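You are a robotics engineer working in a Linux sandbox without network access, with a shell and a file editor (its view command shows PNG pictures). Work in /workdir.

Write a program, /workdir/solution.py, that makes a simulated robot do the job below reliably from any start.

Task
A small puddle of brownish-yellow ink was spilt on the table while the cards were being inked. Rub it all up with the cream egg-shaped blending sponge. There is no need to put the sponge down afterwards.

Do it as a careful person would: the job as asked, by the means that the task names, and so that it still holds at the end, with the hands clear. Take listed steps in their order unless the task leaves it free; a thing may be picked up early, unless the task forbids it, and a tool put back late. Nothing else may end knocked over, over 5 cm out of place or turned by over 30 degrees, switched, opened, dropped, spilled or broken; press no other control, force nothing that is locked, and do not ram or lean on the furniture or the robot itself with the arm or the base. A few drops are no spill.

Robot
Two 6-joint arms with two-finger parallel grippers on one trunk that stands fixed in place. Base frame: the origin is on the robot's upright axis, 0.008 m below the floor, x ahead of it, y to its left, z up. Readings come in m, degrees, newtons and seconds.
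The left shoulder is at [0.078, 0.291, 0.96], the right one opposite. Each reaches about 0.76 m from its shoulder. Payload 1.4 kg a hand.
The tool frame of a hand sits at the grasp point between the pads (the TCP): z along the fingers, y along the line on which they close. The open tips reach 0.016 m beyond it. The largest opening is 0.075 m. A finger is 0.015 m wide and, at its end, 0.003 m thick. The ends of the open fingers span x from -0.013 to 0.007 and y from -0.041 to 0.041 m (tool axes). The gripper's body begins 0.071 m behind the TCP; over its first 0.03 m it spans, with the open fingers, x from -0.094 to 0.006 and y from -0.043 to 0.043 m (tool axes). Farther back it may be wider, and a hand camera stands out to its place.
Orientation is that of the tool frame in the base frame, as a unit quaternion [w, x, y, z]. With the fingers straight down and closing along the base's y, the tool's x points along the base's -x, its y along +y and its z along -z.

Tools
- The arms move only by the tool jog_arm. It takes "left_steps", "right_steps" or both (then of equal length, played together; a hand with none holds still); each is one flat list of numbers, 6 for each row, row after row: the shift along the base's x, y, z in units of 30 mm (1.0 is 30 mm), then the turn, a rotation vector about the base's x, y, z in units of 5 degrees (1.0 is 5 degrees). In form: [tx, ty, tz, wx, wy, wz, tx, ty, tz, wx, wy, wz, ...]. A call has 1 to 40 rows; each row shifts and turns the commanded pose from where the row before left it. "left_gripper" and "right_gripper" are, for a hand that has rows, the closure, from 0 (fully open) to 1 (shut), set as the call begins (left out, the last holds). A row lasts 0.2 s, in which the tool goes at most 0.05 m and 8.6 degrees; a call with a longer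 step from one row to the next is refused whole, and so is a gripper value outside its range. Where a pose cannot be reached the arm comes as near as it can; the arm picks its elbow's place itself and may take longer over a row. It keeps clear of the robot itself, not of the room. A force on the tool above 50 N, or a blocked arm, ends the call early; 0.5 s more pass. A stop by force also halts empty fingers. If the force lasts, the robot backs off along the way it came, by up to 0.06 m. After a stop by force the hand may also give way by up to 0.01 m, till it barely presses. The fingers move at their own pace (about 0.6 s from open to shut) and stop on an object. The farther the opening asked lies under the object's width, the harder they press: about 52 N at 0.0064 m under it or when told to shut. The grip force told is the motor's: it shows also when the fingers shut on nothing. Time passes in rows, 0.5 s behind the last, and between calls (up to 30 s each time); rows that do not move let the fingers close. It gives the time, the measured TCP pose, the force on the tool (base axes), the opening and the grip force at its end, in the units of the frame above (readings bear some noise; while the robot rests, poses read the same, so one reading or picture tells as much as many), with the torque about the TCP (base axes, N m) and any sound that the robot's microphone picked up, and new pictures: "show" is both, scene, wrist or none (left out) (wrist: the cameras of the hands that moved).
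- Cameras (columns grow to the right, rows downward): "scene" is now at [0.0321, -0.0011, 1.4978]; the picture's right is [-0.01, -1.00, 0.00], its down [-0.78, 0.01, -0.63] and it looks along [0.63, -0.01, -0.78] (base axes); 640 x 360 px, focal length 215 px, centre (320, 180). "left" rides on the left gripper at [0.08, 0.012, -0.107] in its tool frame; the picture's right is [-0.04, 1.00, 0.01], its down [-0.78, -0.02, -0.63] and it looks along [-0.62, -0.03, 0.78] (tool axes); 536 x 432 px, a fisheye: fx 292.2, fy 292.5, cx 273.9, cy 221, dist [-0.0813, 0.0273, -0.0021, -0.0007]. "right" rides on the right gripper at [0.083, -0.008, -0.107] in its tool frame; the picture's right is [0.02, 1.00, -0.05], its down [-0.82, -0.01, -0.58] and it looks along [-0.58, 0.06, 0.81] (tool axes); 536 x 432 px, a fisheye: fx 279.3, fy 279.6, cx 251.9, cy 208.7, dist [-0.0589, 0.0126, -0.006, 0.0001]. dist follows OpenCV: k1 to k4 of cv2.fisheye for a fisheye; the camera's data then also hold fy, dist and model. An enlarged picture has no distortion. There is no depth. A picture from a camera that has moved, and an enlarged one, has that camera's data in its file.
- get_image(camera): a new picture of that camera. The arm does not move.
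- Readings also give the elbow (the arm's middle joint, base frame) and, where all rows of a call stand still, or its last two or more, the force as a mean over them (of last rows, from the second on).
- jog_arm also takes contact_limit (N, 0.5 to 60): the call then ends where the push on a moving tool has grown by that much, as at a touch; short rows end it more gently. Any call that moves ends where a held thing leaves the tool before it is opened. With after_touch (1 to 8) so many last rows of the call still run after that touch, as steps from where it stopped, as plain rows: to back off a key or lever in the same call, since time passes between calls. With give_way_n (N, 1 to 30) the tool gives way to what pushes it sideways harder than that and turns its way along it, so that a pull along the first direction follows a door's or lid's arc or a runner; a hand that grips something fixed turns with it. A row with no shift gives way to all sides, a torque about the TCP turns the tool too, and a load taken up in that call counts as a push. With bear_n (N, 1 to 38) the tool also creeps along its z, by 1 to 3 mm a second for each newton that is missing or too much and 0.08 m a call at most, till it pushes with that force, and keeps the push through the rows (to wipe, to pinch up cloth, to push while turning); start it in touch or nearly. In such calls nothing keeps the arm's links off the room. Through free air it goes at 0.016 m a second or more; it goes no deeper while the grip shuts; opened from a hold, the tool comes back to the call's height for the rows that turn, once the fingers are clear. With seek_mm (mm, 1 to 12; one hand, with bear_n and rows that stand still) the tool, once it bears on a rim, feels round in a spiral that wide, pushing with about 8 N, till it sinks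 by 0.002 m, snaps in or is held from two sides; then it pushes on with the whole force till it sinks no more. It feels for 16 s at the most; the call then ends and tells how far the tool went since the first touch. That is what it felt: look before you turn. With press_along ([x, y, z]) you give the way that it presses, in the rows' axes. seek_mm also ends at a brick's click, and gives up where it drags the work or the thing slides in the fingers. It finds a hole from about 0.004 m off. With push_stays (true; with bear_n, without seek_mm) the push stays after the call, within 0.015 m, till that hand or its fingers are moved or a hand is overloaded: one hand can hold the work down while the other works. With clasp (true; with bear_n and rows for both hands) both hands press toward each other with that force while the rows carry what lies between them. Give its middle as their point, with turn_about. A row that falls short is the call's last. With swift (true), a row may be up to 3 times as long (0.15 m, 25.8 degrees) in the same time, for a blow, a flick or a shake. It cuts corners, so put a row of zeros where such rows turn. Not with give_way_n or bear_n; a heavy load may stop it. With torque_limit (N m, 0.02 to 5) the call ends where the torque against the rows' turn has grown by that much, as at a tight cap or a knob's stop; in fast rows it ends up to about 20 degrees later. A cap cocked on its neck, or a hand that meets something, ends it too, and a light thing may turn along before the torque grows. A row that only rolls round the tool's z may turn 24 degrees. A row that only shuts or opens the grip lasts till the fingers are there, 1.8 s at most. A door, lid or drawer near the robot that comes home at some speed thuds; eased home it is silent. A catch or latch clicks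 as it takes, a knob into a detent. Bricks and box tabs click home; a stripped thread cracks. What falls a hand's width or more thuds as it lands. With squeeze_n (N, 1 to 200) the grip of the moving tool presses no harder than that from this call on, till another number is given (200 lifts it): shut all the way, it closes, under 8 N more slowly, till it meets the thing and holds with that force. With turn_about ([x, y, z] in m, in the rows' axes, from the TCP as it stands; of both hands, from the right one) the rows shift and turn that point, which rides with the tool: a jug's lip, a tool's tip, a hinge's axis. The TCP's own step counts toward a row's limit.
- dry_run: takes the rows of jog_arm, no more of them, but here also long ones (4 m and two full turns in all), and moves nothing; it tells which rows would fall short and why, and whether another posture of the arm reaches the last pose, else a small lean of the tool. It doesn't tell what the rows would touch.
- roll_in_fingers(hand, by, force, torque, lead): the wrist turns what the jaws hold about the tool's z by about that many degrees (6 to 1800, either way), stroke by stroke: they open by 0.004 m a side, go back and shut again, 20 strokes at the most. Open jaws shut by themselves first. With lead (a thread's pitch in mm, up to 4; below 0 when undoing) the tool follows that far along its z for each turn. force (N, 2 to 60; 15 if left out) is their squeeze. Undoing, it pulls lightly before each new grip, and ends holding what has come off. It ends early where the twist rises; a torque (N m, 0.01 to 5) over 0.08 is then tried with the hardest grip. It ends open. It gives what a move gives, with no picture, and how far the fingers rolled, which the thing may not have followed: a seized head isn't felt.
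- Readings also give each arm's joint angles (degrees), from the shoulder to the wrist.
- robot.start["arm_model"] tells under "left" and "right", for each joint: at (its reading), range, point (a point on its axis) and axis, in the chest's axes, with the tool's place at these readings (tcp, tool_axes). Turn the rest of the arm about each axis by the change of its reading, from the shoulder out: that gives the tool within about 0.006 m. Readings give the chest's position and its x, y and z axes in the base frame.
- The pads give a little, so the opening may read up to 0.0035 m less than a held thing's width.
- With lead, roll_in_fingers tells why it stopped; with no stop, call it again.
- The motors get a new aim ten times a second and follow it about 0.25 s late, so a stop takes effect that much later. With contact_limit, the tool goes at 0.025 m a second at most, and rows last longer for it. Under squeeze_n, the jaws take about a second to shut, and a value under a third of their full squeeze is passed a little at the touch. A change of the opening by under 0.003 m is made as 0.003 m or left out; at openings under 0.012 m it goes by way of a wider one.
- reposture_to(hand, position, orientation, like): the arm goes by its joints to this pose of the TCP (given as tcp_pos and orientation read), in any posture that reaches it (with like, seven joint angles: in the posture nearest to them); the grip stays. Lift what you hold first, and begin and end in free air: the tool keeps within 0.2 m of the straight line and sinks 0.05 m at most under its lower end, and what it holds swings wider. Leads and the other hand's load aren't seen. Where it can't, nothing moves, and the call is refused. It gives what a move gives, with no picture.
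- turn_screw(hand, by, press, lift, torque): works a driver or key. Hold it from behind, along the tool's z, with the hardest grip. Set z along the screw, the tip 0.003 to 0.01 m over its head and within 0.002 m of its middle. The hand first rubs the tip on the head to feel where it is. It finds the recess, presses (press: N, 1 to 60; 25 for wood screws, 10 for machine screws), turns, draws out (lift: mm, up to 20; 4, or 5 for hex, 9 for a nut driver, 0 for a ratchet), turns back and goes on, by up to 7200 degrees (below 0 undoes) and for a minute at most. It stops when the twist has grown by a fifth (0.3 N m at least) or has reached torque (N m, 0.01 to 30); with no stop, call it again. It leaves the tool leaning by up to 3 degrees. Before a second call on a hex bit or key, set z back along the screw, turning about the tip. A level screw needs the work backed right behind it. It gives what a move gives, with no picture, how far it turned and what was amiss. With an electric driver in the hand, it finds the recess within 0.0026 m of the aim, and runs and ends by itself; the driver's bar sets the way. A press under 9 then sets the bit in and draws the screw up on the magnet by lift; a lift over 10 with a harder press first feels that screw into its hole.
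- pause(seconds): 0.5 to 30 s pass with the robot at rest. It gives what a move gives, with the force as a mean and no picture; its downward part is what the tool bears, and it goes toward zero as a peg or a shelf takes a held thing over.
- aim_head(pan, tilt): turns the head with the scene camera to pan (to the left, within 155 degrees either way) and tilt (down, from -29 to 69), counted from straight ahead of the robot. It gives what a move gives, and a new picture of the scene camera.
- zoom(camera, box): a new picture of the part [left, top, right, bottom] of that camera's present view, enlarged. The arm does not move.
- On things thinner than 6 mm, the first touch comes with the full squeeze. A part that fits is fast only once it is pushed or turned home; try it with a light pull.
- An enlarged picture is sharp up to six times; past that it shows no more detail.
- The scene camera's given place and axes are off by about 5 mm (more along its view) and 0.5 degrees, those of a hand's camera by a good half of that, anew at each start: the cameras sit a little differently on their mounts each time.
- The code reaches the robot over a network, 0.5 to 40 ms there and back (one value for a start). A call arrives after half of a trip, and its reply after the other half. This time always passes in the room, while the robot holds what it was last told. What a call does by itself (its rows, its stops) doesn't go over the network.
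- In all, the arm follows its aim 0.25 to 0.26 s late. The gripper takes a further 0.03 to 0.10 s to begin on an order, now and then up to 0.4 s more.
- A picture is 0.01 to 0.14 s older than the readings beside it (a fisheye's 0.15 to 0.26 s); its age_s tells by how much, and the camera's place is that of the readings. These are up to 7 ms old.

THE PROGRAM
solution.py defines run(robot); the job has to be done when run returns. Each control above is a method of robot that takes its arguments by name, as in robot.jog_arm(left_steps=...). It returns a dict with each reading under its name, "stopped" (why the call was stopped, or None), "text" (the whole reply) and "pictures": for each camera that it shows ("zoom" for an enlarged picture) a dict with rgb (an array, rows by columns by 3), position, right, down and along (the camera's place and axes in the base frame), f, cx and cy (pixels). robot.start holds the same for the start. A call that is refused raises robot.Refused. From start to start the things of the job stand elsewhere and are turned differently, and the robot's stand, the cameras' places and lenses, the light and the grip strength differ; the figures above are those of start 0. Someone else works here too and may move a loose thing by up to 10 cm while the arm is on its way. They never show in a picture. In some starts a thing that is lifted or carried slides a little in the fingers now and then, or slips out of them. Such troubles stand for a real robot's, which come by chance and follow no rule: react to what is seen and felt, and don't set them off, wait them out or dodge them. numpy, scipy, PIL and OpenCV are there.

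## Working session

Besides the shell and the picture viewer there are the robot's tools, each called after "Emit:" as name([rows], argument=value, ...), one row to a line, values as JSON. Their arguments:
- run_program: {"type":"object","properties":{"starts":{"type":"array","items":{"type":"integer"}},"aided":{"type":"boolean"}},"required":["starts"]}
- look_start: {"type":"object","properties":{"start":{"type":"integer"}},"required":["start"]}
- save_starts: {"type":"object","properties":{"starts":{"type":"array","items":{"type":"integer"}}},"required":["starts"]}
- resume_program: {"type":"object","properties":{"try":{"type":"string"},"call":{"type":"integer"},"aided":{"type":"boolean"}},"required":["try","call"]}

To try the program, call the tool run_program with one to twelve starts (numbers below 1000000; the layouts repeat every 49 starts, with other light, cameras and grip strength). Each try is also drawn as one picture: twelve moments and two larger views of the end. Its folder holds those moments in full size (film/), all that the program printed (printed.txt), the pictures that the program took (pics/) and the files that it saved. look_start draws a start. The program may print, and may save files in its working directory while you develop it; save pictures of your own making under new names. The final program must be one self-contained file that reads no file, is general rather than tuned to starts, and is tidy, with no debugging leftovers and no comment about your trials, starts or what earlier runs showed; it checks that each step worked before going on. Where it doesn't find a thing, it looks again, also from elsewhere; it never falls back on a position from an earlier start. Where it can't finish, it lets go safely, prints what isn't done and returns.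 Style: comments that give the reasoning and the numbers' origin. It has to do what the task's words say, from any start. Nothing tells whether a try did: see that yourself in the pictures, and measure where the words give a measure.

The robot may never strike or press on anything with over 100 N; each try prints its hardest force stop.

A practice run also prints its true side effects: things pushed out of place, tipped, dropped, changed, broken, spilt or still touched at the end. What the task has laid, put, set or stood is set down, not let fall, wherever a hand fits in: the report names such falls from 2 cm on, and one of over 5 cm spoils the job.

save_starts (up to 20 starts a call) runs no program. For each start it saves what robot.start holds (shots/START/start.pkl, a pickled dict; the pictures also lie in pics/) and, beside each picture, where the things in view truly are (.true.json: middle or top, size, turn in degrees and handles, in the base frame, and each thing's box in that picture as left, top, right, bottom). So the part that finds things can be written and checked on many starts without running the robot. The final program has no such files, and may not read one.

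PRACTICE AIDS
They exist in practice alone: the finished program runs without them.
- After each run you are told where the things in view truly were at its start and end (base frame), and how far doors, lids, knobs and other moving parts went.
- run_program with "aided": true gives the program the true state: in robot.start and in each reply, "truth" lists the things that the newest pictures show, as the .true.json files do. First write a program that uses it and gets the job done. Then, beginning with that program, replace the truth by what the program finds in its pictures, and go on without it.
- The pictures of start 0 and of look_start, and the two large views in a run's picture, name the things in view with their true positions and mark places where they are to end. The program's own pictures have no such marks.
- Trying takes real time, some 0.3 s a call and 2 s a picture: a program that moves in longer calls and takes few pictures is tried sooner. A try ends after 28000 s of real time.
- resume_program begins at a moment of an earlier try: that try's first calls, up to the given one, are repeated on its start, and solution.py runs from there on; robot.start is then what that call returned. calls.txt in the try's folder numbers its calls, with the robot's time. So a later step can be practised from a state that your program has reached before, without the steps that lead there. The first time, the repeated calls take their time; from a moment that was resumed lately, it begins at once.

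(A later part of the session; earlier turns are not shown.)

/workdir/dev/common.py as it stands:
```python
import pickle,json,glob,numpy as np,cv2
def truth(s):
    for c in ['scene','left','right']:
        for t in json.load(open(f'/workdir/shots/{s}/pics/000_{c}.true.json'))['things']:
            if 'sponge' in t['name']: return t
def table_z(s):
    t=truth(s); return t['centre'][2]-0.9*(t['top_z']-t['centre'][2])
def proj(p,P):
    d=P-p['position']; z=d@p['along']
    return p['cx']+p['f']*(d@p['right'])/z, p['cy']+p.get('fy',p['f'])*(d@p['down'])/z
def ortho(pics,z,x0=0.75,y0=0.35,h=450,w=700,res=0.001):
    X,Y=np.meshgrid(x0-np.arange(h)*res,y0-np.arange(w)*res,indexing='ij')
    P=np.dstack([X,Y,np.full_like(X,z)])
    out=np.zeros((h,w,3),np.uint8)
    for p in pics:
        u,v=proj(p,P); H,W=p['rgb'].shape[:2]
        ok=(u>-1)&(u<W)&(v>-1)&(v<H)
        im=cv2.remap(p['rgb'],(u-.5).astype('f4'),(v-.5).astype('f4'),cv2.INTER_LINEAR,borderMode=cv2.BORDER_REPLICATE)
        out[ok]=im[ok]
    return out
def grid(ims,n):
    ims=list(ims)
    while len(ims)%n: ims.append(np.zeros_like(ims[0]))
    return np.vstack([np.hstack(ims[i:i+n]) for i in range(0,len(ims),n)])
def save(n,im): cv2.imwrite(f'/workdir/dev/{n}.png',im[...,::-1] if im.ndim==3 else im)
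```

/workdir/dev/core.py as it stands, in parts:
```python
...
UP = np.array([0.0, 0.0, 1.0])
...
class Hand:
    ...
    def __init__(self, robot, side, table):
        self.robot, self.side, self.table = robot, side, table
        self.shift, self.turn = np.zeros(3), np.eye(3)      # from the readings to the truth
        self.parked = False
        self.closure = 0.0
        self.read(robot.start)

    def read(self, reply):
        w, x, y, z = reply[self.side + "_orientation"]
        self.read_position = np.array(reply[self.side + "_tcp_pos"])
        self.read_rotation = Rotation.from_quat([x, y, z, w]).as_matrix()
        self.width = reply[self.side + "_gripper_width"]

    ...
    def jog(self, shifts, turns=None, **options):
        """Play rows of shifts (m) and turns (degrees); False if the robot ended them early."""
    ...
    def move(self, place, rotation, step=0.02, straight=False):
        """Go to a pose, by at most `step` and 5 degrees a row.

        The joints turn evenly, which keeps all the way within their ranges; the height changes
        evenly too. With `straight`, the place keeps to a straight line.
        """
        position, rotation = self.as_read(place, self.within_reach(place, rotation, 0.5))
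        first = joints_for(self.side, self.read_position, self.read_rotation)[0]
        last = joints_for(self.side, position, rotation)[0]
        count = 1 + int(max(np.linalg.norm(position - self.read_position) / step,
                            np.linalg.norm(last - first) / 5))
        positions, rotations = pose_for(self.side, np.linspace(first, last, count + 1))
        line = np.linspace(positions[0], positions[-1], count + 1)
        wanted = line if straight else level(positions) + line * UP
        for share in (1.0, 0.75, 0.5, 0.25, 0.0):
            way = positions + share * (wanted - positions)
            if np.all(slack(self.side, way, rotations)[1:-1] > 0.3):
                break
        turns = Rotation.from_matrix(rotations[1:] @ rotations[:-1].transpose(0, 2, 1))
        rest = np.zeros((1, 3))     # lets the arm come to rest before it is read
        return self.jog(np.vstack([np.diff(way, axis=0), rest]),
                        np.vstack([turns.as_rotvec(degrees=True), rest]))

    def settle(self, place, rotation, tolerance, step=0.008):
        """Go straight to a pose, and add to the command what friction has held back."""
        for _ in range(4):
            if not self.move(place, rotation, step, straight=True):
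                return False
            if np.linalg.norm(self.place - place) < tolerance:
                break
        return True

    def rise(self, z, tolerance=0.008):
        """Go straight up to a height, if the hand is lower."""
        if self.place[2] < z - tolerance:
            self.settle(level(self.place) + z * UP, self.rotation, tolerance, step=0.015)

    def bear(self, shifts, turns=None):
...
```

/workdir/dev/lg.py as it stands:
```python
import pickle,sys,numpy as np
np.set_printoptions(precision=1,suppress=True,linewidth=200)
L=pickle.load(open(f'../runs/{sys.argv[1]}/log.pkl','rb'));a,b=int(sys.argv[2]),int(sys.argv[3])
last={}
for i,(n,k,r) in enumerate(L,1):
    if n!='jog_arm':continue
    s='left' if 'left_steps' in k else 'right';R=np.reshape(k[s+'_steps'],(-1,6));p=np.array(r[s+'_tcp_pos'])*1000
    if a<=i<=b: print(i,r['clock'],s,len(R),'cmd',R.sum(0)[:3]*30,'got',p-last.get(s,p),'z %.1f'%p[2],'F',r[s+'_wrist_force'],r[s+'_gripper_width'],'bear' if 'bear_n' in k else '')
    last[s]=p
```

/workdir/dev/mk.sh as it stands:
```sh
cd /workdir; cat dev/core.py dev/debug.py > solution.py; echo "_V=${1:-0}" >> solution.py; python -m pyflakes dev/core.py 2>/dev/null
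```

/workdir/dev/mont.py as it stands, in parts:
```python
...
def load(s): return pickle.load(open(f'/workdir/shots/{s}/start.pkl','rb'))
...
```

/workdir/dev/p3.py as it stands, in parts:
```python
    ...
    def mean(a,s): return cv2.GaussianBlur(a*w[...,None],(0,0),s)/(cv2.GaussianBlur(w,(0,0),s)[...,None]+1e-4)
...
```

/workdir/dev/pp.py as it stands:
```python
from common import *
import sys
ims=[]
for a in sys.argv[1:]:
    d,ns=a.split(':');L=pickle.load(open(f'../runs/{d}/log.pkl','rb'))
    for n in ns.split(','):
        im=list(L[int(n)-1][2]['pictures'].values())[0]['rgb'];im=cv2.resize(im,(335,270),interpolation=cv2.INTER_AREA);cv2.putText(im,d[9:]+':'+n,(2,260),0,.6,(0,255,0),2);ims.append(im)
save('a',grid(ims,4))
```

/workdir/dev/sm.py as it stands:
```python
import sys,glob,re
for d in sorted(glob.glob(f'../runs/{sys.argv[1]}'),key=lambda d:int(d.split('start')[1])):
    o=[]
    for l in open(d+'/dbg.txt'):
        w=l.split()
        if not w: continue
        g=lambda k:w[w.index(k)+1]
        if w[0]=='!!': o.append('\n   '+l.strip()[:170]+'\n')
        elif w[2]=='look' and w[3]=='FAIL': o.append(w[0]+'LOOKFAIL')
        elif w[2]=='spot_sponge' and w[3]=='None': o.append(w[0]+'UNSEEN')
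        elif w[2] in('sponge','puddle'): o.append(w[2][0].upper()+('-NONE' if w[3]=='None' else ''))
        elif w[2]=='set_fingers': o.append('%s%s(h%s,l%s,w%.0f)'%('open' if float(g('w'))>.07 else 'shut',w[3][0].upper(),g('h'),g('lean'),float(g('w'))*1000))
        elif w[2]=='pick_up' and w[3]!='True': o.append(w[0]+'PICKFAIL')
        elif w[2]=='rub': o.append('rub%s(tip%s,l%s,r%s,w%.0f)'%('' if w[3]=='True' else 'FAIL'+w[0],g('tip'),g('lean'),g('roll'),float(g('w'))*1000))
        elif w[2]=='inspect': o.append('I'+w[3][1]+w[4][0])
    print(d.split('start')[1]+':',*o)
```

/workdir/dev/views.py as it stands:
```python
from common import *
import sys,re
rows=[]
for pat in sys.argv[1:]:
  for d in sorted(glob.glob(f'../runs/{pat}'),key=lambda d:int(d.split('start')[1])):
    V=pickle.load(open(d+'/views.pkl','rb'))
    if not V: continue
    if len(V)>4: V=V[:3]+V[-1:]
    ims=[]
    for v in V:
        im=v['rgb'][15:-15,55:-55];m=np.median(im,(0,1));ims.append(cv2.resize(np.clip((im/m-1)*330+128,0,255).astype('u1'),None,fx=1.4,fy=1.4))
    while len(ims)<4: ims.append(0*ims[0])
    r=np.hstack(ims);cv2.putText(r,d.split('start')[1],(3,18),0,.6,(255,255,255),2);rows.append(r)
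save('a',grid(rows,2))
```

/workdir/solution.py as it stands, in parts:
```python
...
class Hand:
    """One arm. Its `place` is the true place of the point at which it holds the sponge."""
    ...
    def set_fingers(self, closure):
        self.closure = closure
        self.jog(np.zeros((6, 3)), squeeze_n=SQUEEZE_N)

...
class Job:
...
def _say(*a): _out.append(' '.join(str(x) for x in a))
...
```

View /workdir/dev/a.png

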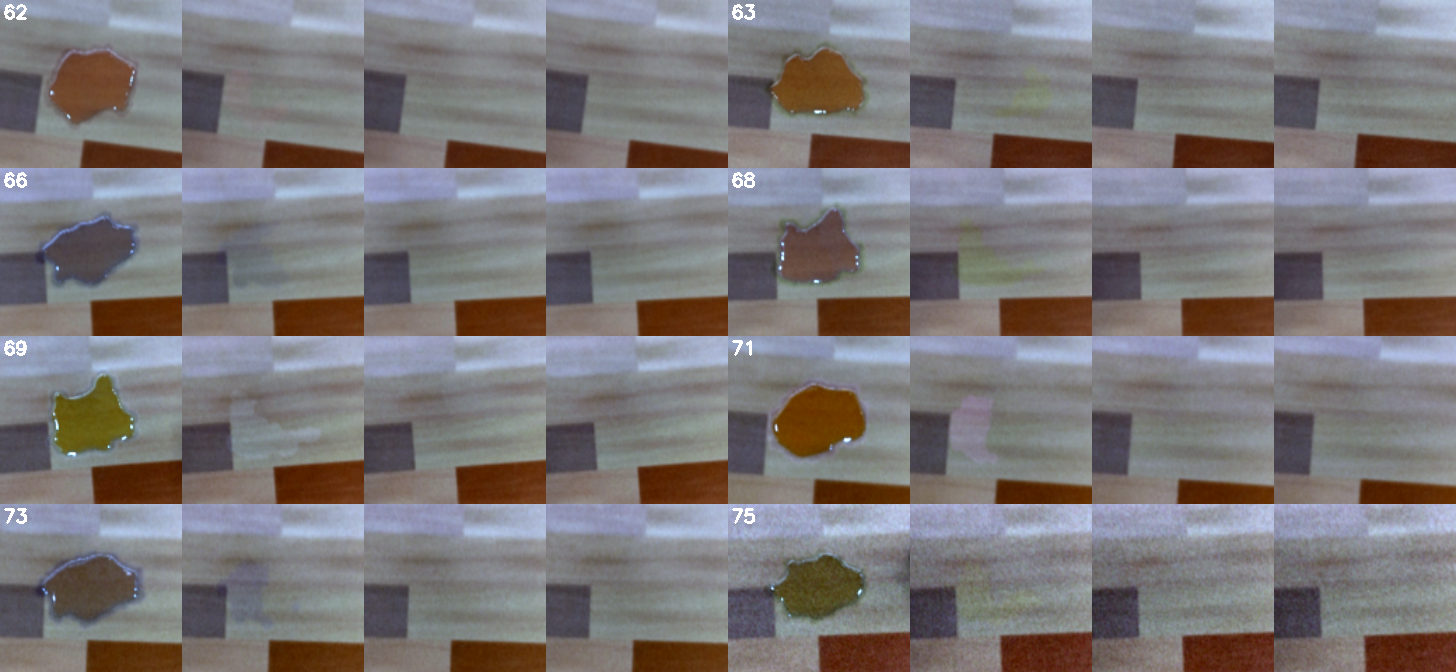

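```bash
cd /workdir/dev; sed -n 3,12p ../runs/012_start71/dbg.txt | cut -c1-190; python lg.py 012_start71 17 28; echo; sed -n 6,10p ../runs/012_start75/dbg.txt | cut -c1-190;python lg.py 012_start75 17 26; echo;  sed -n 6,10p ../runs/012_start62/dbg.txt | cut -c1-190; python lg.py 012_start62 17 26; grep -h "spot_sponge" ../runs/012*/dbg.txt | awk '{print}' | sed -E 's/.*spot_sponge //' | head -0
```

```text
#10 10.2 look ok q0.66 z 0.9142 shift [1. 3. 3.] turn [ 1.7  1.  -0.5] | left place [0.456 0.203 1.065] h 150.7 tip 131.7 lean 17 roll -60 span 0.474 w 0.0749
#12 15.1 look ok q0.73 z 0.9104 shift [5. 5. 8.] turn [-1.2 -2.9  2.8] | right place [ 0.464 -0.197  1.076] h 165.2 tip 143.2 lean 22 roll 60 span 0.477 w 0.0749
#12 15.1 choose_hands ['left', 'left', 0.6, 0.1, 1.4, 3.5]
#15 23.9 look ok q0.65 z 0.9135 shift [ 5.  9. -4.] turn [ 3.3  0.1 -0.7] | left place [ 0.439 -0.09   0.989] h 75.3 tip 63.6 lean 30 roll 12 span 0.508 w 0.0749
#15 23.9 spot_sponge [ 0.431 -0.096  0.935] h143 r0.0211 sl1.28 rg0.027 truth [0.43, -0.1, 0.929]
#20 29.5 look ok q0.62 z 0.9147 shift [ 4. 11. -2.] turn [ 3.2  0.1 -0.8] | left place [ 0.429 -0.095  0.951] h 35.9 tip 25.3 lean 24 roll 14 span 0.509 w 0.0749
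#20 29.5 spot_sponge [ 0.429 -0.095  0.935] h143 r0.0207 sl1.25 rg0.026 truth [0.43, -0.1, 0.929]
#23 36.9 set_fingers left place [ 0.432 -0.097  0.947] h 32.4 tip 21.8 lean 25 roll 14 span 0.506 w 0.0060
#24 38.2 pick_up True left place [ 0.432 -0.096  0.953] h 38.1 tip 27.5 lean 25 roll 14 span 0.508 w 0.0060
#26 42.1 look ok q0.65 z 0.9147 shift [0. 5. 1.] turn [ 2.5  1.2 -0.9] | left place [0.523 0.048 0.946] h 31.3 tip 20.6 lean 25 roll 3 span 0.486 w 0.0060
17 26.6 left 3 cmd [-1.8 -0.8 13.5] got [-1.  -1.  12.3] z 997.5 F [5.3, -5.7, 2.7] 0.0749 
18 28.3 left 6 cmd [ -0.3  -0.4 -38.3] got [ -1.5  -1.2 -25.9] z 971.6 F [-6.3, 7.9, -3.0] 0.0749 
19 29.5 left 3 cmd [  1.2   0.8 -12.4] got [  0.6   0.6 -12. ] z 959.6 F [-5.0, 6.2, -2.3] 0.0749 
21 31.0 left 3 cmd [ -0.   -0.2 -13.2] got [ -1.6   1.3 -23.8] z 935.8 F [0.9, -1.8, -0.1] 0.0749 
22 32.2 left 3 cmd [ 1.6 -1.5 10.6] got [ 2.8 -2.1 12.1] z 947.9 F [-3.0, 3.6, -2.7] 0.0749 
23 36.9 left 6 cmd [0. 0. 0.] got [ 1.2 -1.2  8.1] z 956.0 F [-3.5, 2.9, -1.7] 0.006 
24 38.2 left 2 cmd [ 0.  -0.   4.3] got [-0.2  1.   5.7] z 961.7 F [5.6, -6.0, 3.3] 0.006 
25 42.1 left 17 cmd [ 96.5 153.9  -1.6] got [ 95.  147.9  -9.5] z 952.2 F [5.2, -4.2, 2.8] 0.006 
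27 43.6 left 3 cmd [ 5.8 11.3 -6.8] got [ 4.1  7.1 -2.8] z 949.4 F [5.7, -3.9, 3.0] 0.006 
28 44.5 left 2 cmd [ 1.7  4.2 -4. ] got [ 1.4  3.  -0.6] z 948.8 F [0.0, -1.4, 1.8] 0.006 

#17 30.3 look ok q0.74 z 0.8474 shift [-10.   6. -10.] turn [ 0.3 -0.9  1. ] | left place [0.56  0.07  0.929] h 81.1 tip 64.2 lean 34 roll -55 span 0.506 w 0.0750
#17 30.3 spot_sponge [0.558 0.066 0.867] h-95 r0.0191 sl1.28 rg0.029 truth [0.567, 0.059, 0.873]
#19 32.6 look ok q0.67 z 0.8478 shift [-10.   7.  -9.] turn [ 0.3 -1.   1.1] | left place [0.56  0.066 0.885] h 37.2 tip 22.6 lean 33 roll -54 span 0.504 w 0.0750
#19 32.6 spot_sponge [0.558 0.066 0.866] h-93 r0.0187 sl1.24 rg0.023 truth [0.567, 0.059, 0.873]
#22 39.7 set_fingers left place [0.558 0.064 0.863] h 15.1 tip 3.4 lean 32 roll -54 span 0.501 w 0.0083
18 32.6 left 7 cmd [ -1.1  -3.8 -47.8] got [  0.1  -4.1 -44.9] z 899.4 F [-1.4, 0.9, 2.0] 0.075 
20 34.3 left 4 cmd [ -1.7  -0.1 -16.4] got [ -2.2   0.7 -19.5] z 879.9 F [-7.0, 2.4, -0.3] 0.075 
21 35.2 left 2 cmd [ 0.5 -0.8  3.1] got [ 0.2 -0.5  1.9] z 881.8 F [-7.6, 3.3, -1.1] 0.075 
22 39.7 left 6 cmd [0. 0. 0.] got [ 0.9 -1.7 -4.4] z 877.4 F [2.5, -1.7, 1.3] 0.0083 
23 40.8 left 3 cmd [ 0.  -0.  19.6] got [-1.5  0.9 21.6] z 899.0 F [-5.6, 2.7, -2.2] 0.0083 
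24 44.3 left 15 cmd [-11.9  94.   -1. ] got [-13.3  90.7 -10.4] z 888.6 F [5.9, -2.0, 0.7] 0.0082 
26 45.8 left 3 cmd [ 4.4  7.3 -4.3] got [ 3.8  7.6 -2.7] z 885.9 F [5.1, -1.5, 0.6] 0.0082 

#15 21.5 look ok q0.81 z 0.8979 shift [ -2. -10.   1.] turn [-0.6  1.8  0.7] | right place [ 0.487 -0.239  0.982] h 84.3 tip 73.8 lean 5 roll 67 span 0.483 w 0.0749
#15 21.5 spot_sponge [ 0.486 -0.246  0.919] h-113 r0.0209 sl1.27 rg0.036 truth [0.492, -0.237, 0.914]
#18 24.7 look ok q0.80 z 0.8982 shift [-3. -9.  2.] turn [-0.3  1.9  0.7] | right place [ 0.487 -0.246  0.938] h 40.2 tip 33.0 lean 0 roll 68 span 0.476 w 0.0749
#18 24.7 spot_sponge [ 0.486 -0.246  0.919] h-115 r0.0208 sl1.21 rg0.035 truth [0.492, -0.237, 0.914]
#23 33.6 set_fingers right place [ 0.487 -0.246  0.925] h 27.0 tip 19.9 lean 1 roll 68 span 0.468 w 0.0080
17 24.7 right 7 cmd [ -0.2  -0.5 -47.9] got [  1.1  -0.8 -43.4] z 945.1 F [-1.8, -0.1, 0.9] 0.0749 
19 26.3 right 4 cmd [ -1.3  -0.3 -17.4] got [ -1.2   0.  -21.5] z 923.6 F [-1.0, 0.6, 0.0] 0.0749 
20 27.2 right 2 cmd [-0.1 -0.3  4.1] got [-0.5  0.2 -2. ] z 921.6 F [4.1, 1.4, 0.3] 0.0749 
21 28.2 right 2 cmd [ 0.4 -0.5  6.1] got [-1.7 -0.5  2.4] z 924.0 F [-2.4, -1.7, -1.7] 0.0749 
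22 29.1 right 2 cmd [2.1 0.  3.7] got [1.5 0.2 2.5] z 926.5 F [0.7, 0.4, -2.3] 0.0749 
23 33.6 right 6 cmd [0. 0. 0.] got [ 1.4 -0.1  5.4] z 931.9 F [-3.0, -0.6, -0.5] 0.008 
24 34.5 right 2 cmd [-0.  -0.   9.7] got [ 1.1  0.2 11.5] z 943.4 F [-2.9, -0.2, -1.5] 0.008 
25 39.9 right 23 cmd [-87.3 245.7  -1.8] got [-87.5 243.2   2.8] z 946.2 F [-4.8, -6.2, -2.6] 0.008 
```

```bash
cd /workdir/dev; cat > t11.py <<'E'
import pickle,sys,numpy as np,glob
np.set_printoptions(precision=1,suppress=True,linewidth=200)
D=[]
for d in sorted(glob.glob('../runs/008_start[01]')+glob.glob('../runs/010_start2')+glob.glob('../runs/01[1-9]*')):
    try:L=pickle.load(open(d+'/log.pkl','rb'))
    except: continue
    last={};H={'left':[],'right':[]};W={}
    for i,(n,k,r) in enumerate(L,1):
        if n!='jog_arm':continue
        s='left' if 'left_steps' in k else 'right';R=np.reshape(k[s+'_steps'],(-1,6));p=np.array(r[s+'_tcp_pos'])*1000
        if 'bear_n' in k: break
        if s in last:
            e=(p-last[s]-R.sum(0)[:3]*30)[2]
            if W[s]>.07 and .003<r[s+'_gripper_width']<.03: D.append((d[8:],np.array(H[s]),e))
            H[s].append(e)
        last[s]=p;W[s]=r[s+'_gripper_width']
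for d,h,e in D: print(d,np.cumsum(h)[-8:],'-> %.1f'%(h.sum()+e))
y=np.array([e for _,_,e in D]);print('raw',y.mean(),y.std())
for lam in (.5,.7,.8,.9,1):
    x=np.array([(h*lam**np.arange(len(h),0,-1)).sum() for _,h,_ in D]);A=np.c_[x,0*x+1];c=np.linalg.lstsq(A,y,rcond=None)[0];print(lam,c.round(2).tolist(),(y-A@c).std().round(2))
E
python t11.py
```

```text
008_start0 [ 1.9  5.9 -5.  -6.6 -3.7  4.   5.9  7.6] -> 1.2
008_start1 [ 5.7 -1.9 -2.3  7.   7.4  2.6 -2.3 -3.6] -> -1.3
008_start1 [ 2.4 -4.8 -4.6  7.   3.   1.5  5.   3.5] -> 0.4
010_start2 [6.4 7.7 9.  7.7] -> 4.0
011_start16 [ 3.1  4.3 10.3  6.1 10.4  2.1 -5.9 -7.7] -> -2.2
011_start16 [4.2 4.3 4.6 7.8 9.8 8.5] -> 5.8
011_start21 [ 6.   5.9  7.7  9.9 12.   2.  -5.3 -5.9] -> 0.4
011_start25 [-11.2  -5.    9.5   8.9   5.8  -0.6  -3.8  -8.3] -> -4.8
011_start25 [ 4.8  3.2  6.2  1.6  6.5  7.1 -3.9 -5.2] -> -3.4
011_start3 [ 0.5  4.3  5.2  8.3  3.3 -1.8 -3.6] -> -3.0
011_start3 [ 3.8  7.7  8.5  9.6  4.3 -0.8 -3.9 -4.7] -> -1.4
012_start62 [ 2.6  4.9  3.5  8.   3.9 -2.1 -5.8 -6.9] -> -1.5
012_start62 [1.4 3.2 4.8 5.1 6.2 7.4] -> 2.9
012_start63 [2.5 2.6 5.6 5.  7.2 7.3] -> 2.2
012_start66 [2.5 3.7 3.5 8.5 7.2 6.7] -> 5.1
012_start66 [2.6 3.2 4.5 7.1 6.7 2.1 0.6] -> -1.4
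012_start68 [ 1.5  4.6  8.5 -5.  -2.8  9.2  8.7  9.2] -> 5.2
012_start69 [ 1.7  6.  -0.5  1.2  7.7 10.9  5.5  6.4] -> 3.0
012_start71 [ 1.7  5.7 -7.8 -9.   3.5  3.9 -6.7 -5.3] -> 2.8
012_start73 [ 5.1  5.7  8.5  8.1  6.5  9.9 10.3] -> 5.6
012_start73 [ 4.9  3.6 10.6 -1.7 -1.8  9.6  9.5  9.5] -> 5.7
012_start75 [ 4.9  4.6  9.9 12.9  9.7  8.5] -> 4.1
raw -0.5727272727272841 4.249832276709899
0.5 [-2.0, -2.23] 2.33
0.7 [-1.07, -1.66] 2.03
0.8 [-0.84, -1.2] 1.88
0.9 [-0.69, -0.52] 1.74
1 [-0.58, 0.55] 1.69
```

```bash
cd /workdir/dev; cat >> t11.py <<'E'
for lam,lim in ((1,8),(1,10),(.95,9),(.9,9)):
    x=[]
    for _,h,_ in D:
        l=0
        for e in h:l=np.clip(lam*l+e,-lim,lim)
        x.append(l)
    x=np.array(x);A=np.c_[x,0*x+1];c=np.linalg.lstsq(A,y,rcond=None)[0];print('clip',lam,lim,c.round(2).tolist(),(y-A@c).std().round(2))
E
python t11.py | tail -4; python - <<'E'
s=open('core.py').read()
s=s.replace('''        self.closure = 0.0
        self.read(robot.start)''','''        self.closure = 0.0
        self.held_up = 0.0      # how far the joints' friction holds the hand above its command
        self.read(robot.start)''')
s=s.replace('''        return self.jog(np.vstack([np.diff(way, axis=0), rest]),
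                        np.vstack([turns.as_rotvec(degrees=True), rest]))
''','''        expected_z = self.read_position[2] + way[-1, 2] - way[0, 2]
        arrived = self.jog(np.vstack([np.diff(way, axis=0), rest]),
                           np.vstack([turns.as_rotvec(degrees=True), rest]))
        # Some 4 N of friction against 0.45 N a millimetre hold it up to 9 mm off.
        held_up = np.clip(self.held_up + self.read_position[2] - expected_z, -0.009, 0.009)
        self.held_up = held_up if arrived else 0.0
        return arrived
''')
a=s.index("    def settle(self");b=s.index("    def rise(self")
s=s[:a]+'''    def settle(self, place, rotation, tolerance, step=0.008):
        """Go straight to a pose, and correct the command till the hand will stay there.

        Over half of what friction holds comes loose when the fingers move, so that is allowed for.
        """
        for count in range(4):
            goal = place + 0.55 * self.held_up * UP
            if count and np.linalg.norm(self.place - goal) < tolerance:
                break
            if not self.move(goal, rotation, step, straight=True):
                return False
        return True

'''+s[b:]
open('core.py','w').write(s)
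E
sh mk.sh 0
```

```text
clip 1 8 [-0.63, 0.06] 1.68
clip 1 10 [-0.59, 0.39] 1.63
clip 0.95 9 [-0.6, -0.22] 1.71
clip 0.9 9 [-0.63, -0.58] 1.77
```

Emit:
run_program(starts=[125,127,128,132,133,134,136,137,116,121,104,130])

```text
start 125: the program ran to its end; ended at 345 s after 148 calls; force stops 0; side effects: none; picture: runs/013_start125/film.png
truly, at the start (base frame, m): egg-shaped blending sponge middle [0.579, -0.196, 0.84]
truly, at the end (base frame, m): egg-shaped blending sponge middle [0.54, 0.201, 0.84]; hello stamp middle [0.593, -0.539, 0.834], turned -107.0 degrees
truly, parts that move: tweezers arm turns from 3 (shut) to 0 (open) degrees: 2.6 at the start, 2.6 to 2.6 on the way, 2.6 at the end

start 127: the program ran to its end; ended at 276 s after 122 calls; force stops 0; side effects: none; picture: runs/013_start127/film.png
truly, at the start (base frame, m): egg-shaped blending sponge middle [0.58, -0.158, 0.871]; black fine-liner pen middle [0.713, 0.354, 0.858], turned -65.0 degrees; hello stamp middle [0.584, -0.564, 0.865], turned -114.0 degrees; foam-taped card layer middle [0.745, -0.418, 0.854], turned -97.0 degrees; clear piercing ruler middle [0.746, -0.428, 0.856], turned -168.0 degrees; fine-liner cap middle [0.762, 0.376, 0.858], turned -65.0 degrees; oblong card blank middle [0.721, 0.492, 0.853], turned -90.0 degrees; thanks stamp middle [0.653, -0.585, 0.865], turned -104.0 degrees; oblong card blank middle [0.717, 0.579, 0.853], turned -97.0 degrees; blue thread bobbin middle [0.832, -0.235, 0.855], turned -132.0 degrees
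truly, at the end (base frame, m): egg-shaped blending sponge middle [0.477, -0.149, 0.871]; hello stamp middle [0.584, -0.564, 0.865], turned -114.0 degrees

start 128: the program ran to its end; ended at 312 s after 127 calls; force stops 0; side effects: none; picture: runs/013_start128/film.png
truly, at the start (base frame, m): egg-shaped blending sponge middle [0.562, -0.053, 0.84]
truly, at the end (base frame, m): egg-shaped blending sponge middle [0.534, 0.215, 0.84]

start 132: the program ran to its end; ended at 249 s after 115 calls; force stops 0; side effects: none; picture: runs/013_start132/film.png
truly, at the start (base frame, m): egg-shaped blending sponge middle [0.433, -0.138, 0.953]; hello stamp middle [0.637, -0.525, 0.946], turned -94.0 degrees
truly, at the end (base frame, m): egg-shaped blending sponge middle [0.54, 0.279, 0.953]; hello stamp middle [0.637, -0.525, 0.946], turned -94.0 degrees

start 133: the program ran to its end; ended at 235 s after 93 calls; force stops 0; side effects: none; picture: runs/013_start133/film.png
truly, at the start (base frame, m): egg-shaped blending sponge middle [0.475, 0.004, 0.866]; hello stamp middle [0.562, -0.45, 0.86], turned -112.0 degrees; black fine-liner pen middle [0.596, 0.512, 0.853], turned -42.0 degrees; brown powdered gift tag middle [0.587, -0.526, 0.848], turned -40.0 degrees; thanks stamp middle [0.668, -0.472, 0.86], turned -85.0 degrees; fine-liner cap middle [0.633, 0.551, 0.853], turned -42.0 degrees; foam-taped card layer middle [0.746, -0.274, 0.85], turned -92.0 degrees; clear piercing ruler middle [0.747, -0.283, 0.852], turned -164.0 degrees; black ink pad lid middle [0.758, -0.46, 0.863], turned -100.0 degrees; black ink pad middle [0.758, -0.46, 0.857], turned -100.0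 degrees; grey powdered gift tag middle [0.637, -0.631, 0.848], turned -139.0 degrees; white twine middle [0.817, -0.167, 0.853]
truly, at the end (base frame, m): egg-shaped blending sponge middle [0.473, 0.303, 0.866]; hello stamp middle [0.562, -0.45, 0.86], turned -112.0 degrees; black fine-liner pen middle [0.596, 0.512, 0.853], turned -42.0 degrees; brown powdered gift tag middle [0.587, -0.526, 0.848], turned -40.0 degrees; fine-liner cap middle [0.633, 0.551, 0.853], turned -42.0 degrees

start 134: the program ran to its end; ended at 243 s after 94 calls; force stops 0; side effects: none; picture: runs/013_start134/film.png
truly, at the start (base frame, m): egg-shaped blending sponge middle [0.562, -0.006, 0.862]; hello stamp middle [0.567, -0.499, 0.855], turned -72.0 degrees; thanks stamp middle [0.657, -0.492, 0.855], turned -99.0 degrees; foam-taped card layer middle [0.748, -0.325, 0.845], turned -96.0 degrees; clear piercing ruler middle [0.749, -0.334, 0.847], turned -167.0 degrees; brown powdered gift tag middle [0.595, -0.596, 0.843], turned -62.0 degrees; oblong card blank middle [0.651, 0.569, 0.843], turned -48.0 degrees; grey powdered gift tag middle [0.578, -0.637, 0.843], turned -143.0 degrees; black fine-liner pen middle [0.76, 0.494, 0.848], turned -150.0 degrees; black ink pad lid middle [0.735, -0.536, 0.858], turned -93.0 degrees; black ink pad middle [0.735, -0.536, 0.852], turned -93.0 degrees; fine-liner cap middle [0.786, 0.447, 0.848], turned -150.0 degrees
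truly, at the end (base frame, m): egg-shaped blending sponge middle [0.491, 0.268, 0.861]; hello stamp middle [0.567, -0.499, 0.855], turned -72.0 degrees; brown powdered gift tag middle [0.595, -0.596, 0.843], turned -62.0 degrees; grey powdered gift tag middle [0.578, -0.637, 0.843], turned -143.0 degrees

start 136: the program ran to its end; ended at 237 s after 98 calls; force stops 0; side effects: none; picture: runs/013_start136/film.png
truly, at the start (base frame, m): egg-shaped blending sponge middle [0.502, 0.016, 0.862]; hello stamp middle [0.612, -0.513, 0.856], turned -118.0 degrees; thanks stamp middle [0.725, -0.476, 0.856], turned -70.0 degrees; foam-taped card layer middle [0.805, -0.295, 0.845], turned -94.0 degrees; clear piercing ruler middle [0.806, -0.304, 0.848], turned -165.0 degrees; brown powdered gift tag middle [0.689, -0.593, 0.844], turned -68.0 degrees; black fine-liner pen middle [0.772, 0.522, 0.849], turned -53.0 degrees; grey powdered gift tag middle [0.685, -0.638, 0.844], turned -144.0 degrees
truly, at the end (base frame, m): egg-shaped blending sponge middle [0.536, 0.288, 0.862]; hello stamp middle [0.612, -0.513, 0.856], turned -118.0 degrees

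start 137: the program ran to its end; ended at 291 s after 124 calls; force stops 0; side effects: none; picture: runs/013_start137/film.png
truly, at the start (base frame, m): egg-shaped blending sponge middle [0.545, -0.059, 0.843]
truly, at the end (base frame, m): egg-shaped blending sponge middle [0.453, -0.056, 0.843]; hello stamp middle [0.609, -0.488, 0.837], turned -48.0 degrees; oblong card blank middle [0.589, 0.604, 0.825], turned -81.0 degrees
truly, parts that move: tweezers arm turns from 3 (shut) to 0 (open) degrees: 2.6 at the start, 2.6 to 2.6 on the way, 2.6 at the end

start 116: the program ran to its end; ended at 266 s after 109 calls; force stops 0; side effects: none; picture: runs/013_start116/film.png
truly, at the start (base frame, m): egg-shaped blending sponge middle [0.579, -0.026, 0.945]; hello stamp middle [0.63, -0.462, 0.937], turned -35.0 degrees
truly, at the end (base frame, m): egg-shaped blending sponge middle [0.489, 0.364, 0.944]; hello stamp middle [0.63, -0.462, 0.937], turned -35.0 degrees

start 121: the program ran to its end; ended at 275 s after 116 calls; force stops 0; side effects: none; picture: runs/013_start121/film.png
truly, at the start (base frame, m): egg-shaped blending sponge middle [0.619, -0.166, 0.923]; hello stamp middle [0.672, -0.526, 0.916], turned -140.0 degrees
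truly, at the end (base frame, m): egg-shaped blending sponge middle [0.538, 0.256, 0.923]
truly, parts that move: tweezers arm turns from 3 (shut) to 0 (open) degrees: 2.6 at the start, 2.6 to 2.6 on the way, 2.6 at the end

start 104: the program ran to its end; ended at 236 s after 94 calls; force stops 0; side effects: none; picture: runs/013_start104/film.png
truly, at the start (base frame, m): egg-shaped blending sponge middle [0.567, -0.107, 0.924]; hello stamp middle [0.581, -0.586, 0.917], turned -114.0 degrees; black fine-liner pen middle [0.669, 0.467, 0.909], turned -39.0 degrees
truly, at the end (base frame, m): egg-shaped blending sponge middle [0.474, -0.114, 0.923]; hello stamp middle [0.581, -0.586, 0.917], turned -114.0 degrees; black fine-liner pen middle [0.669, 0.467, 0.909], turned -39.0 degrees

start 130: the program ran to its end; ended at 268 s after 114 calls; force stops 0; side effects: none; picture: runs/013_start130/film.png
truly, at the start (base frame, m): egg-shaped blending sponge middle [0.585, 0.029, 0.863]; hello stamp middle [0.619, -0.424, 0.856], turned -111.0 degrees; thanks stamp middle [0.7, -0.449, 0.856], turned -99.0 degrees; brown powdered gift tag middle [0.691, -0.541, 0.845], turned -72.0 degrees; black fine-liner pen middle [0.713, 0.508, 0.849], turned -137.0 degrees; grey powdered gift tag middle [0.684, -0.561, 0.845], turned -94.0 degrees; fine-liner cap middle [0.749, 0.468, 0.85], turned -137.0 degrees; foam-taped card layer middle [0.795, -0.272, 0.846], turned -93.0 degrees; clear piercing ruler middle [0.797, -0.281, 0.848], turned -164.0 degrees; oblong card blank middle [0.672, 0.649, 0.845], turned -68.0 degrees
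truly, at the end (base frame, m): egg-shaped blending sponge middle [0.523, 0.304, 0.863]; hello stamp middle [0.619, -0.424, 0.856], turned -111.0 degrees
truly, parts that move: tweezers arm turns from 3 (shut) to 0 (open) degrees: 2.6 at the start, 2.6 to 2.6 on the way, 2.6 at the end
```

```bash
cd /workdir/dev; python sm.py '013*'; python views.py '013*'
```

```text
104: S P shutR(h19.2,l25,w10) rub(tip4.8,l30,r-95,w10) IFT rub(tip4.3,l30,r-96,w10) IFT rub(tip4.8,l30,r-95,w10) IFF openR(h20.8,l5,w75)
116: S P shutR(h22.3,l37,w9) openR(h18.9,l38,w75) shutL(h24.9,l8,w9) rub(tip8.4,l12,r-95,w9) IFT rub(tip8.5,l12,r-96,w9) IFT rub(tip8.5,l12,r-95,w9) IFF openL(h17.1,l5,w75)
121: S P #19UNSEEN shutR(h21.6,l28,w7) openR(h22.7,l29,w74) shutL(h20.8,l3,w7) rub(tip3.6,l30,r3,w7) IFT rub(tip3.3,l30,r3,w7) IFT rub(tip3.5,l30,r3,w7) IFF openL(h21.3,l6,w75)
125: S P shutR(h20.5,l20,w6) openR(h20.5,l20,w75) shutL(h17.0,l4,w7) rub(tip-0.5,l36,r-19,w8) IFT rub(tip0.2,l36,r-21,w8) IFT rub(tip0.9,l36,r-20,w8) IFF openL(h16.5,l8,w75)
127: S P shutR(h21.4,l21,w8) rub(tip-1.5,l33,r5,w8) IFT rub(tip-0.5,l33,r4,w8) IFT rub(tip-1.3,l33,r4,w8) IFF openR(h17.4,l1,w75)
128: S P shutL(h23.3,l40,w8) rub(tip4.6,l32,r-97,w8) IFT rub(tip4.7,l31,r-97,w8) IFT rub(tip4.3,l31,r-98,w8) IFF openL(h19.8,l8,w75)
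130: S P shutR(h15.1,l36,w6) openR(h21.1,l37,w75) shutL(h21.4,l1,w7) rub(tip3.4,l24,r-4,w7) IFT rub(tip3.5,l24,r-5,w7) IFT rub(tip3.9,l24,r-6,w7) IFF openL(h19.0,l1,w75)
132: S P shutR(h24.7,l4,w10) openR(h24.0,l12,w75) shutL(h20.6,l9,w9) rub(tip3.8,l32,r4,w9) IFT rub(tip4.0,l32,r6,w9) IFT rub(tip4.0,l33,r6,w9) IFF openL(h16.7,l11,w75)
133: S P shutL(h17.8,l3,w6) rub(tip2.8,l9,r-5,w6) IFT rub(tip4.4,l9,r-5,w6) IFT rub(tip4.4,l10,r-5,w6) IFF openL(h17.9,l0,w75)
134: S P shutL(h21.8,l32,w8) rub(tip5.8,l12,r-92,w9) IFT rub(tip5.4,l12,r-93,w9) IFT rub(tip5.8,l12,r-93,w9) IFF openL(h22.9,l0,w75)
136: S P shutL(h23.2,l4,w8) rub(tip3.9,l27,r-4,w8) IFT rub(tip4.6,l27,r-5,w8) IFT rub(tip5.1,l27,r-5,w8) IFF openL(h21.8,l4,w75)
137: S P shutR(h17.4,l15,w8) rub(tip-1.2,l37,r5,w8) IFT rub(tip-1.6,l37,r5,w8) IFT rub(tip-0.9,l37,r5,w8) IFF openR(h15.0,l1,w75)
```

View /workdir/dev/a.png

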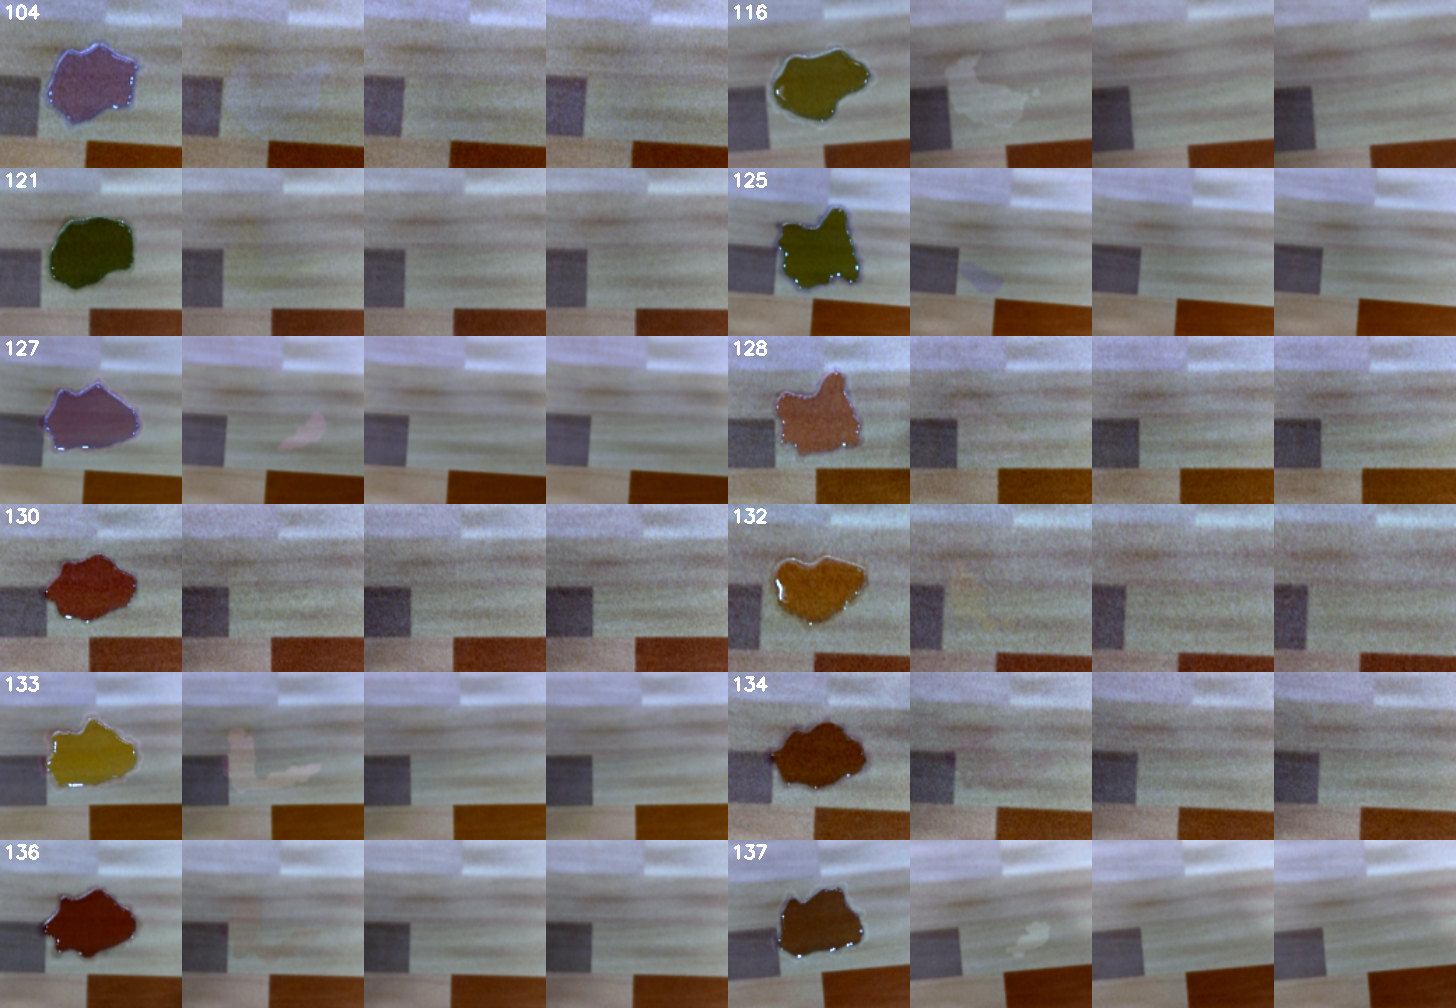

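```bash
cd /workdir/dev; cat > faults.py <<'E'

_F=dict(drag=0,carry=0)
_mt=Job.measure_table
def _m(s):
    _mt(s);global _rng;_rng=np.random.default_rng(int(s.table.z*1e6))
    sp=s.sponge;a=_rng.uniform(0,6.28);d=_rng.choice([.04,.1,.1])*np.array([np.cos(a),np.sin(a),0]);sp.eye=sp.eye+d;_say('  !! FAULT wrong place by',d)
Job.measure_table=_m
def _lose(h):
    _say('  !! FAULT lose');p,r=h.place,h.rotation
    h.rise(h.table.z+.034,.004);h.set_fingers(0.3);h.rise(h.table.z+.075);h.set_fingers(1.0)
_dr=Hand.drag
def _d(s,*a):
    _F['drag']+=1
    if _F['drag']==_F.setdefault('at',_rng.integers(2,6)): _lose(s);return False
    return _dr(s,*a)
Hand.drag=_d
_ca=Job.carry
def _c(s,h,place,rot):
    _F['carry']+=1
    if _F['carry']==1: _ca(s,h,(place+h.place)/2,h.rotation);_lose(h)
    return _ca(s,h,place,rot)
Job.carry=_c
E
sh mk.sh 0; cat faults.py >> ../solution.py; python pp.py 013_start121:17,19
```

```text
(no output)
```

Emit:
run_program(starts=[150,151,154,156,159,168], aided=true)

```text
start 150: the program ran to its end; ended at 128 s after 65 calls; force stops 0; side effects: none; picture: runs/014_start150/film.png
truly, at the start (base frame, m): egg-shaped blending sponge middle [0.574, -0.117, 0.932]
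truly, at the end (base frame, m): egg-shaped blending sponge middle [0.697, 0.047, 0.932]
Not done: the sponge or the ink lies out of reach

start 151: the program ran to its end; ended at 337 s after 141 calls; force stops 0; side effects: none; picture: runs/014_start151/film.png
truly, at the start (base frame, m): egg-shaped blending sponge middle [0.537, 0.05, 0.872]; hello stamp middle [0.618, -0.453, 0.865], turned -66.0 degrees; thanks stamp middle [0.751, -0.472, 0.865], turned -94.0 degrees; brown powdered gift tag middle [0.71, -0.542, 0.853], turned -61.0 degrees; foam-taped card layer middle [0.807, -0.248, 0.855], turned -90.0 degrees; clear piercing ruler middle [0.808, -0.257, 0.857], turned -161.0 degrees; grey powdered gift tag middle [0.721, -0.588, 0.853], turned -117.0 degrees; black fine-liner pen middle [0.732, 0.601, 0.858], turned -76.0 degrees
truly, at the end (base frame, m): egg-shaped blending sponge middle [0.51, 0.313, 0.871]; hello stamp middle [0.618, -0.453, 0.865], turned -66.0 degrees

start 154: the program ran to its end; ended at 356 s after 155 calls; force stops 0; side effects: none; picture: runs/014_start154/film.png
truly, at the start (base frame, m): egg-shaped blending sponge middle [0.417, -0.177, 0.847]; hello stamp middle [0.548, -0.619, 0.841], turned -63.0 degrees; brown powdered gift tag middle [0.561, -0.669, 0.829], turned -98.0 degrees; grey powdered gift tag middle [0.546, -0.712, 0.83], turned -130.0 degrees; thanks stamp middle [0.636, -0.554, 0.841], turned -104.0 degrees
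truly, at the end (base frame, m): egg-shaped blending sponge middle [0.463, 0.196, 0.847]; hello stamp middle [0.548, -0.619, 0.841], turned -63.0 degrees

start 156: the program ran to its end; ended at 340 s after 141 calls; force stops 0; side effects: none; picture: runs/014_start156/film.png
truly, at the start (base frame, m): egg-shaped blending sponge middle [0.48, -0.1, 0.843]
truly, at the end (base frame, m): egg-shaped blending sponge middle [0.502, 0.222, 0.842]; hello stamp middle [0.541, -0.571, 0.836], turned -111.0 degrees

start 159: the program ran to its end; ended at 310 s after 149 calls; force stops 0; side effects: none; picture: runs/014_start159/film.png
truly, at the start (base frame, m): egg-shaped blending sponge middle [0.571, -0.053, 0.927]; hello stamp middle [0.577, -0.583, 0.92], turned -103.0 degrees; grey powdered gift tag middle [0.551, -0.689, 0.908], turned -71.0 degrees
truly, at the end (base frame, m): egg-shaped blending sponge middle [0.529, 0.253, 0.927]; hello stamp middle [0.577, -0.583, 0.92], turned -103.0 degrees; grey powdered gift tag middle [0.551, -0.689, 0.908], turned -71.0 degrees

start 168: the program ran to its end; ended at 111 s after 65 calls; force stops 0; side effects: sponge tipped; picture: runs/014_start168/film.png
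truly, at the start (base frame, m): egg-shaped blending sponge middle [0.545, -0.053, 0.934]
truly, at the end (base frame, m): egg-shaped blending sponge middle [0.767, 0.128, 0.934]
Not done: the sponge or the ink lies out of reach
```

```bash
cd /workdir/dev; python sm.py '014*' | tr -d '\n' | sed -E 's/([0-9]{3}:)/\n\1/g'; python views.py '014*'
```

```text
150: S P    !! FAULT wrong place by [0.014 0.037 0.   ] #17UNSEEN #17PICKFAIL S shutR(h18.4,l29,w9)    !! FAULT lose shutR(h27.6,l30,w52) shutR(h75.3,l34,w0) openR(h76.6,l34,w75) #42UNSEEN shutL(h21.1,l36,w9)    !! FAULT lose shutL(h28.6,l47,w53) shutL(h67.8,l46,w0) rubFAIL#59(tip60.3,l46,r94,w0) openL(h75.4,l46,w75)
151: S P    !! FAULT wrong place by [0.006 0.04  0.   ] #17UNSEEN #17PICKFAIL S shutL(h19.5,l20,w8)    !! FAULT lose shutL(h29.0,l19,w53) shutL(h82.4,l20,w0) rubFAIL#34(tip72.2,l20,r33,w0) openL(h82.7,l20,w75) shutL(h22.2,l17,w8)    !! FAULT lose shutL(h22.5,l12,w53) shutL(h84.0,l15,w0) rubFAIL#59(tip75.6,l15,r79,w0) openL(h83.8,l15,w75) shutL(h18.3,l7,w8) rub(tip4.7,l9,r-92,w8) IFT rub(tip4.8,l9,r-92,w8) IFT rub(tip4.6,l9,r-92,w8) IFF openL(h25.7,l0,w75)
154: S P    !! FAULT wrong place by [-0.006  0.1    0.   ] #17UNSEEN #17PICKFAIL S shutR(h24.5,l0,w6)    !! FAULT lose shutR(h45.5,l2,w53) shutR(h77.2,l2,w0) rubFAIL#35(tip69.9,l2,r73,w0) openR(h77.2,l2,w75) shutL(h21.9,l20,w8)    !! FAULT lose shutL(h26.5,l26,w53) shutL(h76.6,l27,w0) rubFAIL#62(tip65.6,l27,r8,w0) openL(h75.9,l27,w75) shutL(h19.8,l24,w7) rub(tip3.9,l24,r-4,w8) IFT rub(tip5.2,l23,r-4,w8) IFT rub(tip4.2,l24,r-3,w8) IFF openL(h17.7,l0,w75)
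156: S P    !! FAULT wrong place by [-0.    0.04  0.  ] #17UNSEEN #17PICKFAIL S shutL(h22.5,l24,w7)    !! FAULT lose shutL(h28.4,l22,w53) shutL(h82.1,l24,w0) rubFAIL#34(tip71.5,l24,r-33,w0) openL(h80.7,l23,w74) shutL(h20.7,l16,w7)    !! FAULT lose shutL(h24.3,l12,w53) shutL(h70.7,l13,w0) rubFAIL#59(tip62.7,l13,r-96,w0) openL(h76.4,l13,w75) shutL(h18.3,l9,w9) rub(tip2.1,l12,r-81,w9) IFT rub(tip3.6,l12,r-82,w9) IFT rub(tip4.0,l12,r-82,w9) IFF openL(h21.9,l1,w75)
159: S P    !! FAULT wrong place by [ 0.034 -0.021  0.   ] #15UNSEEN #15PICKFAIL S #22UNSEEN #22PICKFAIL S #30UNSEEN #33UNSEEN shutL(h22.9,l45,w10)    !! FAULT lose shutL(h33.7,l44,w52) shutL(h73.4,l45,w0) rubFAIL#43(tip61.4,l45,r10,w0) openL(h73.4,l45,w75) #49UNSEEN shutL(h19.2,l36,w10)    !! FAULT lose shutL(h23.5,l39,w52) shutL(h69.5,l41,w0) rubFAIL#67(tip57.5,l41,r-3,w0) openL(h82.8,l42,w75) #74UNSEEN shutL(h27.5,l40,w7) rub(tip9.0,l36,r-4,w7) IFT rub(tip9.2,l36,r-4,w7) IFT rub(tip8.7,l36,r-3,w7) IFF openL(h23.3,l15,w75)
168: S P    !! FAULT wrong place by [ 0.027 -0.029  0.   ] #17PICKFAIL #19LOOKFAIL #22LOOKFAIL shutL(h19.0,l44,w9)    !! FAULT lose shutL(h32.7,l50,w53) shutL(h84.0,l54,w0) rubFAIL#32(tip71.3,l54,r-44,w0) openL(h77.8,l54,w75) #39LOOKFAIL shutL(h17.6,l44,w9)    !! FAULT lose shutL(h28.5,l53,w53) shutL(h73.0,l52,w0) rubFAIL#57(tip65.8,l52,r-90,w0) openL(h71.5,l52,w75) #59UNSEEN S
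```

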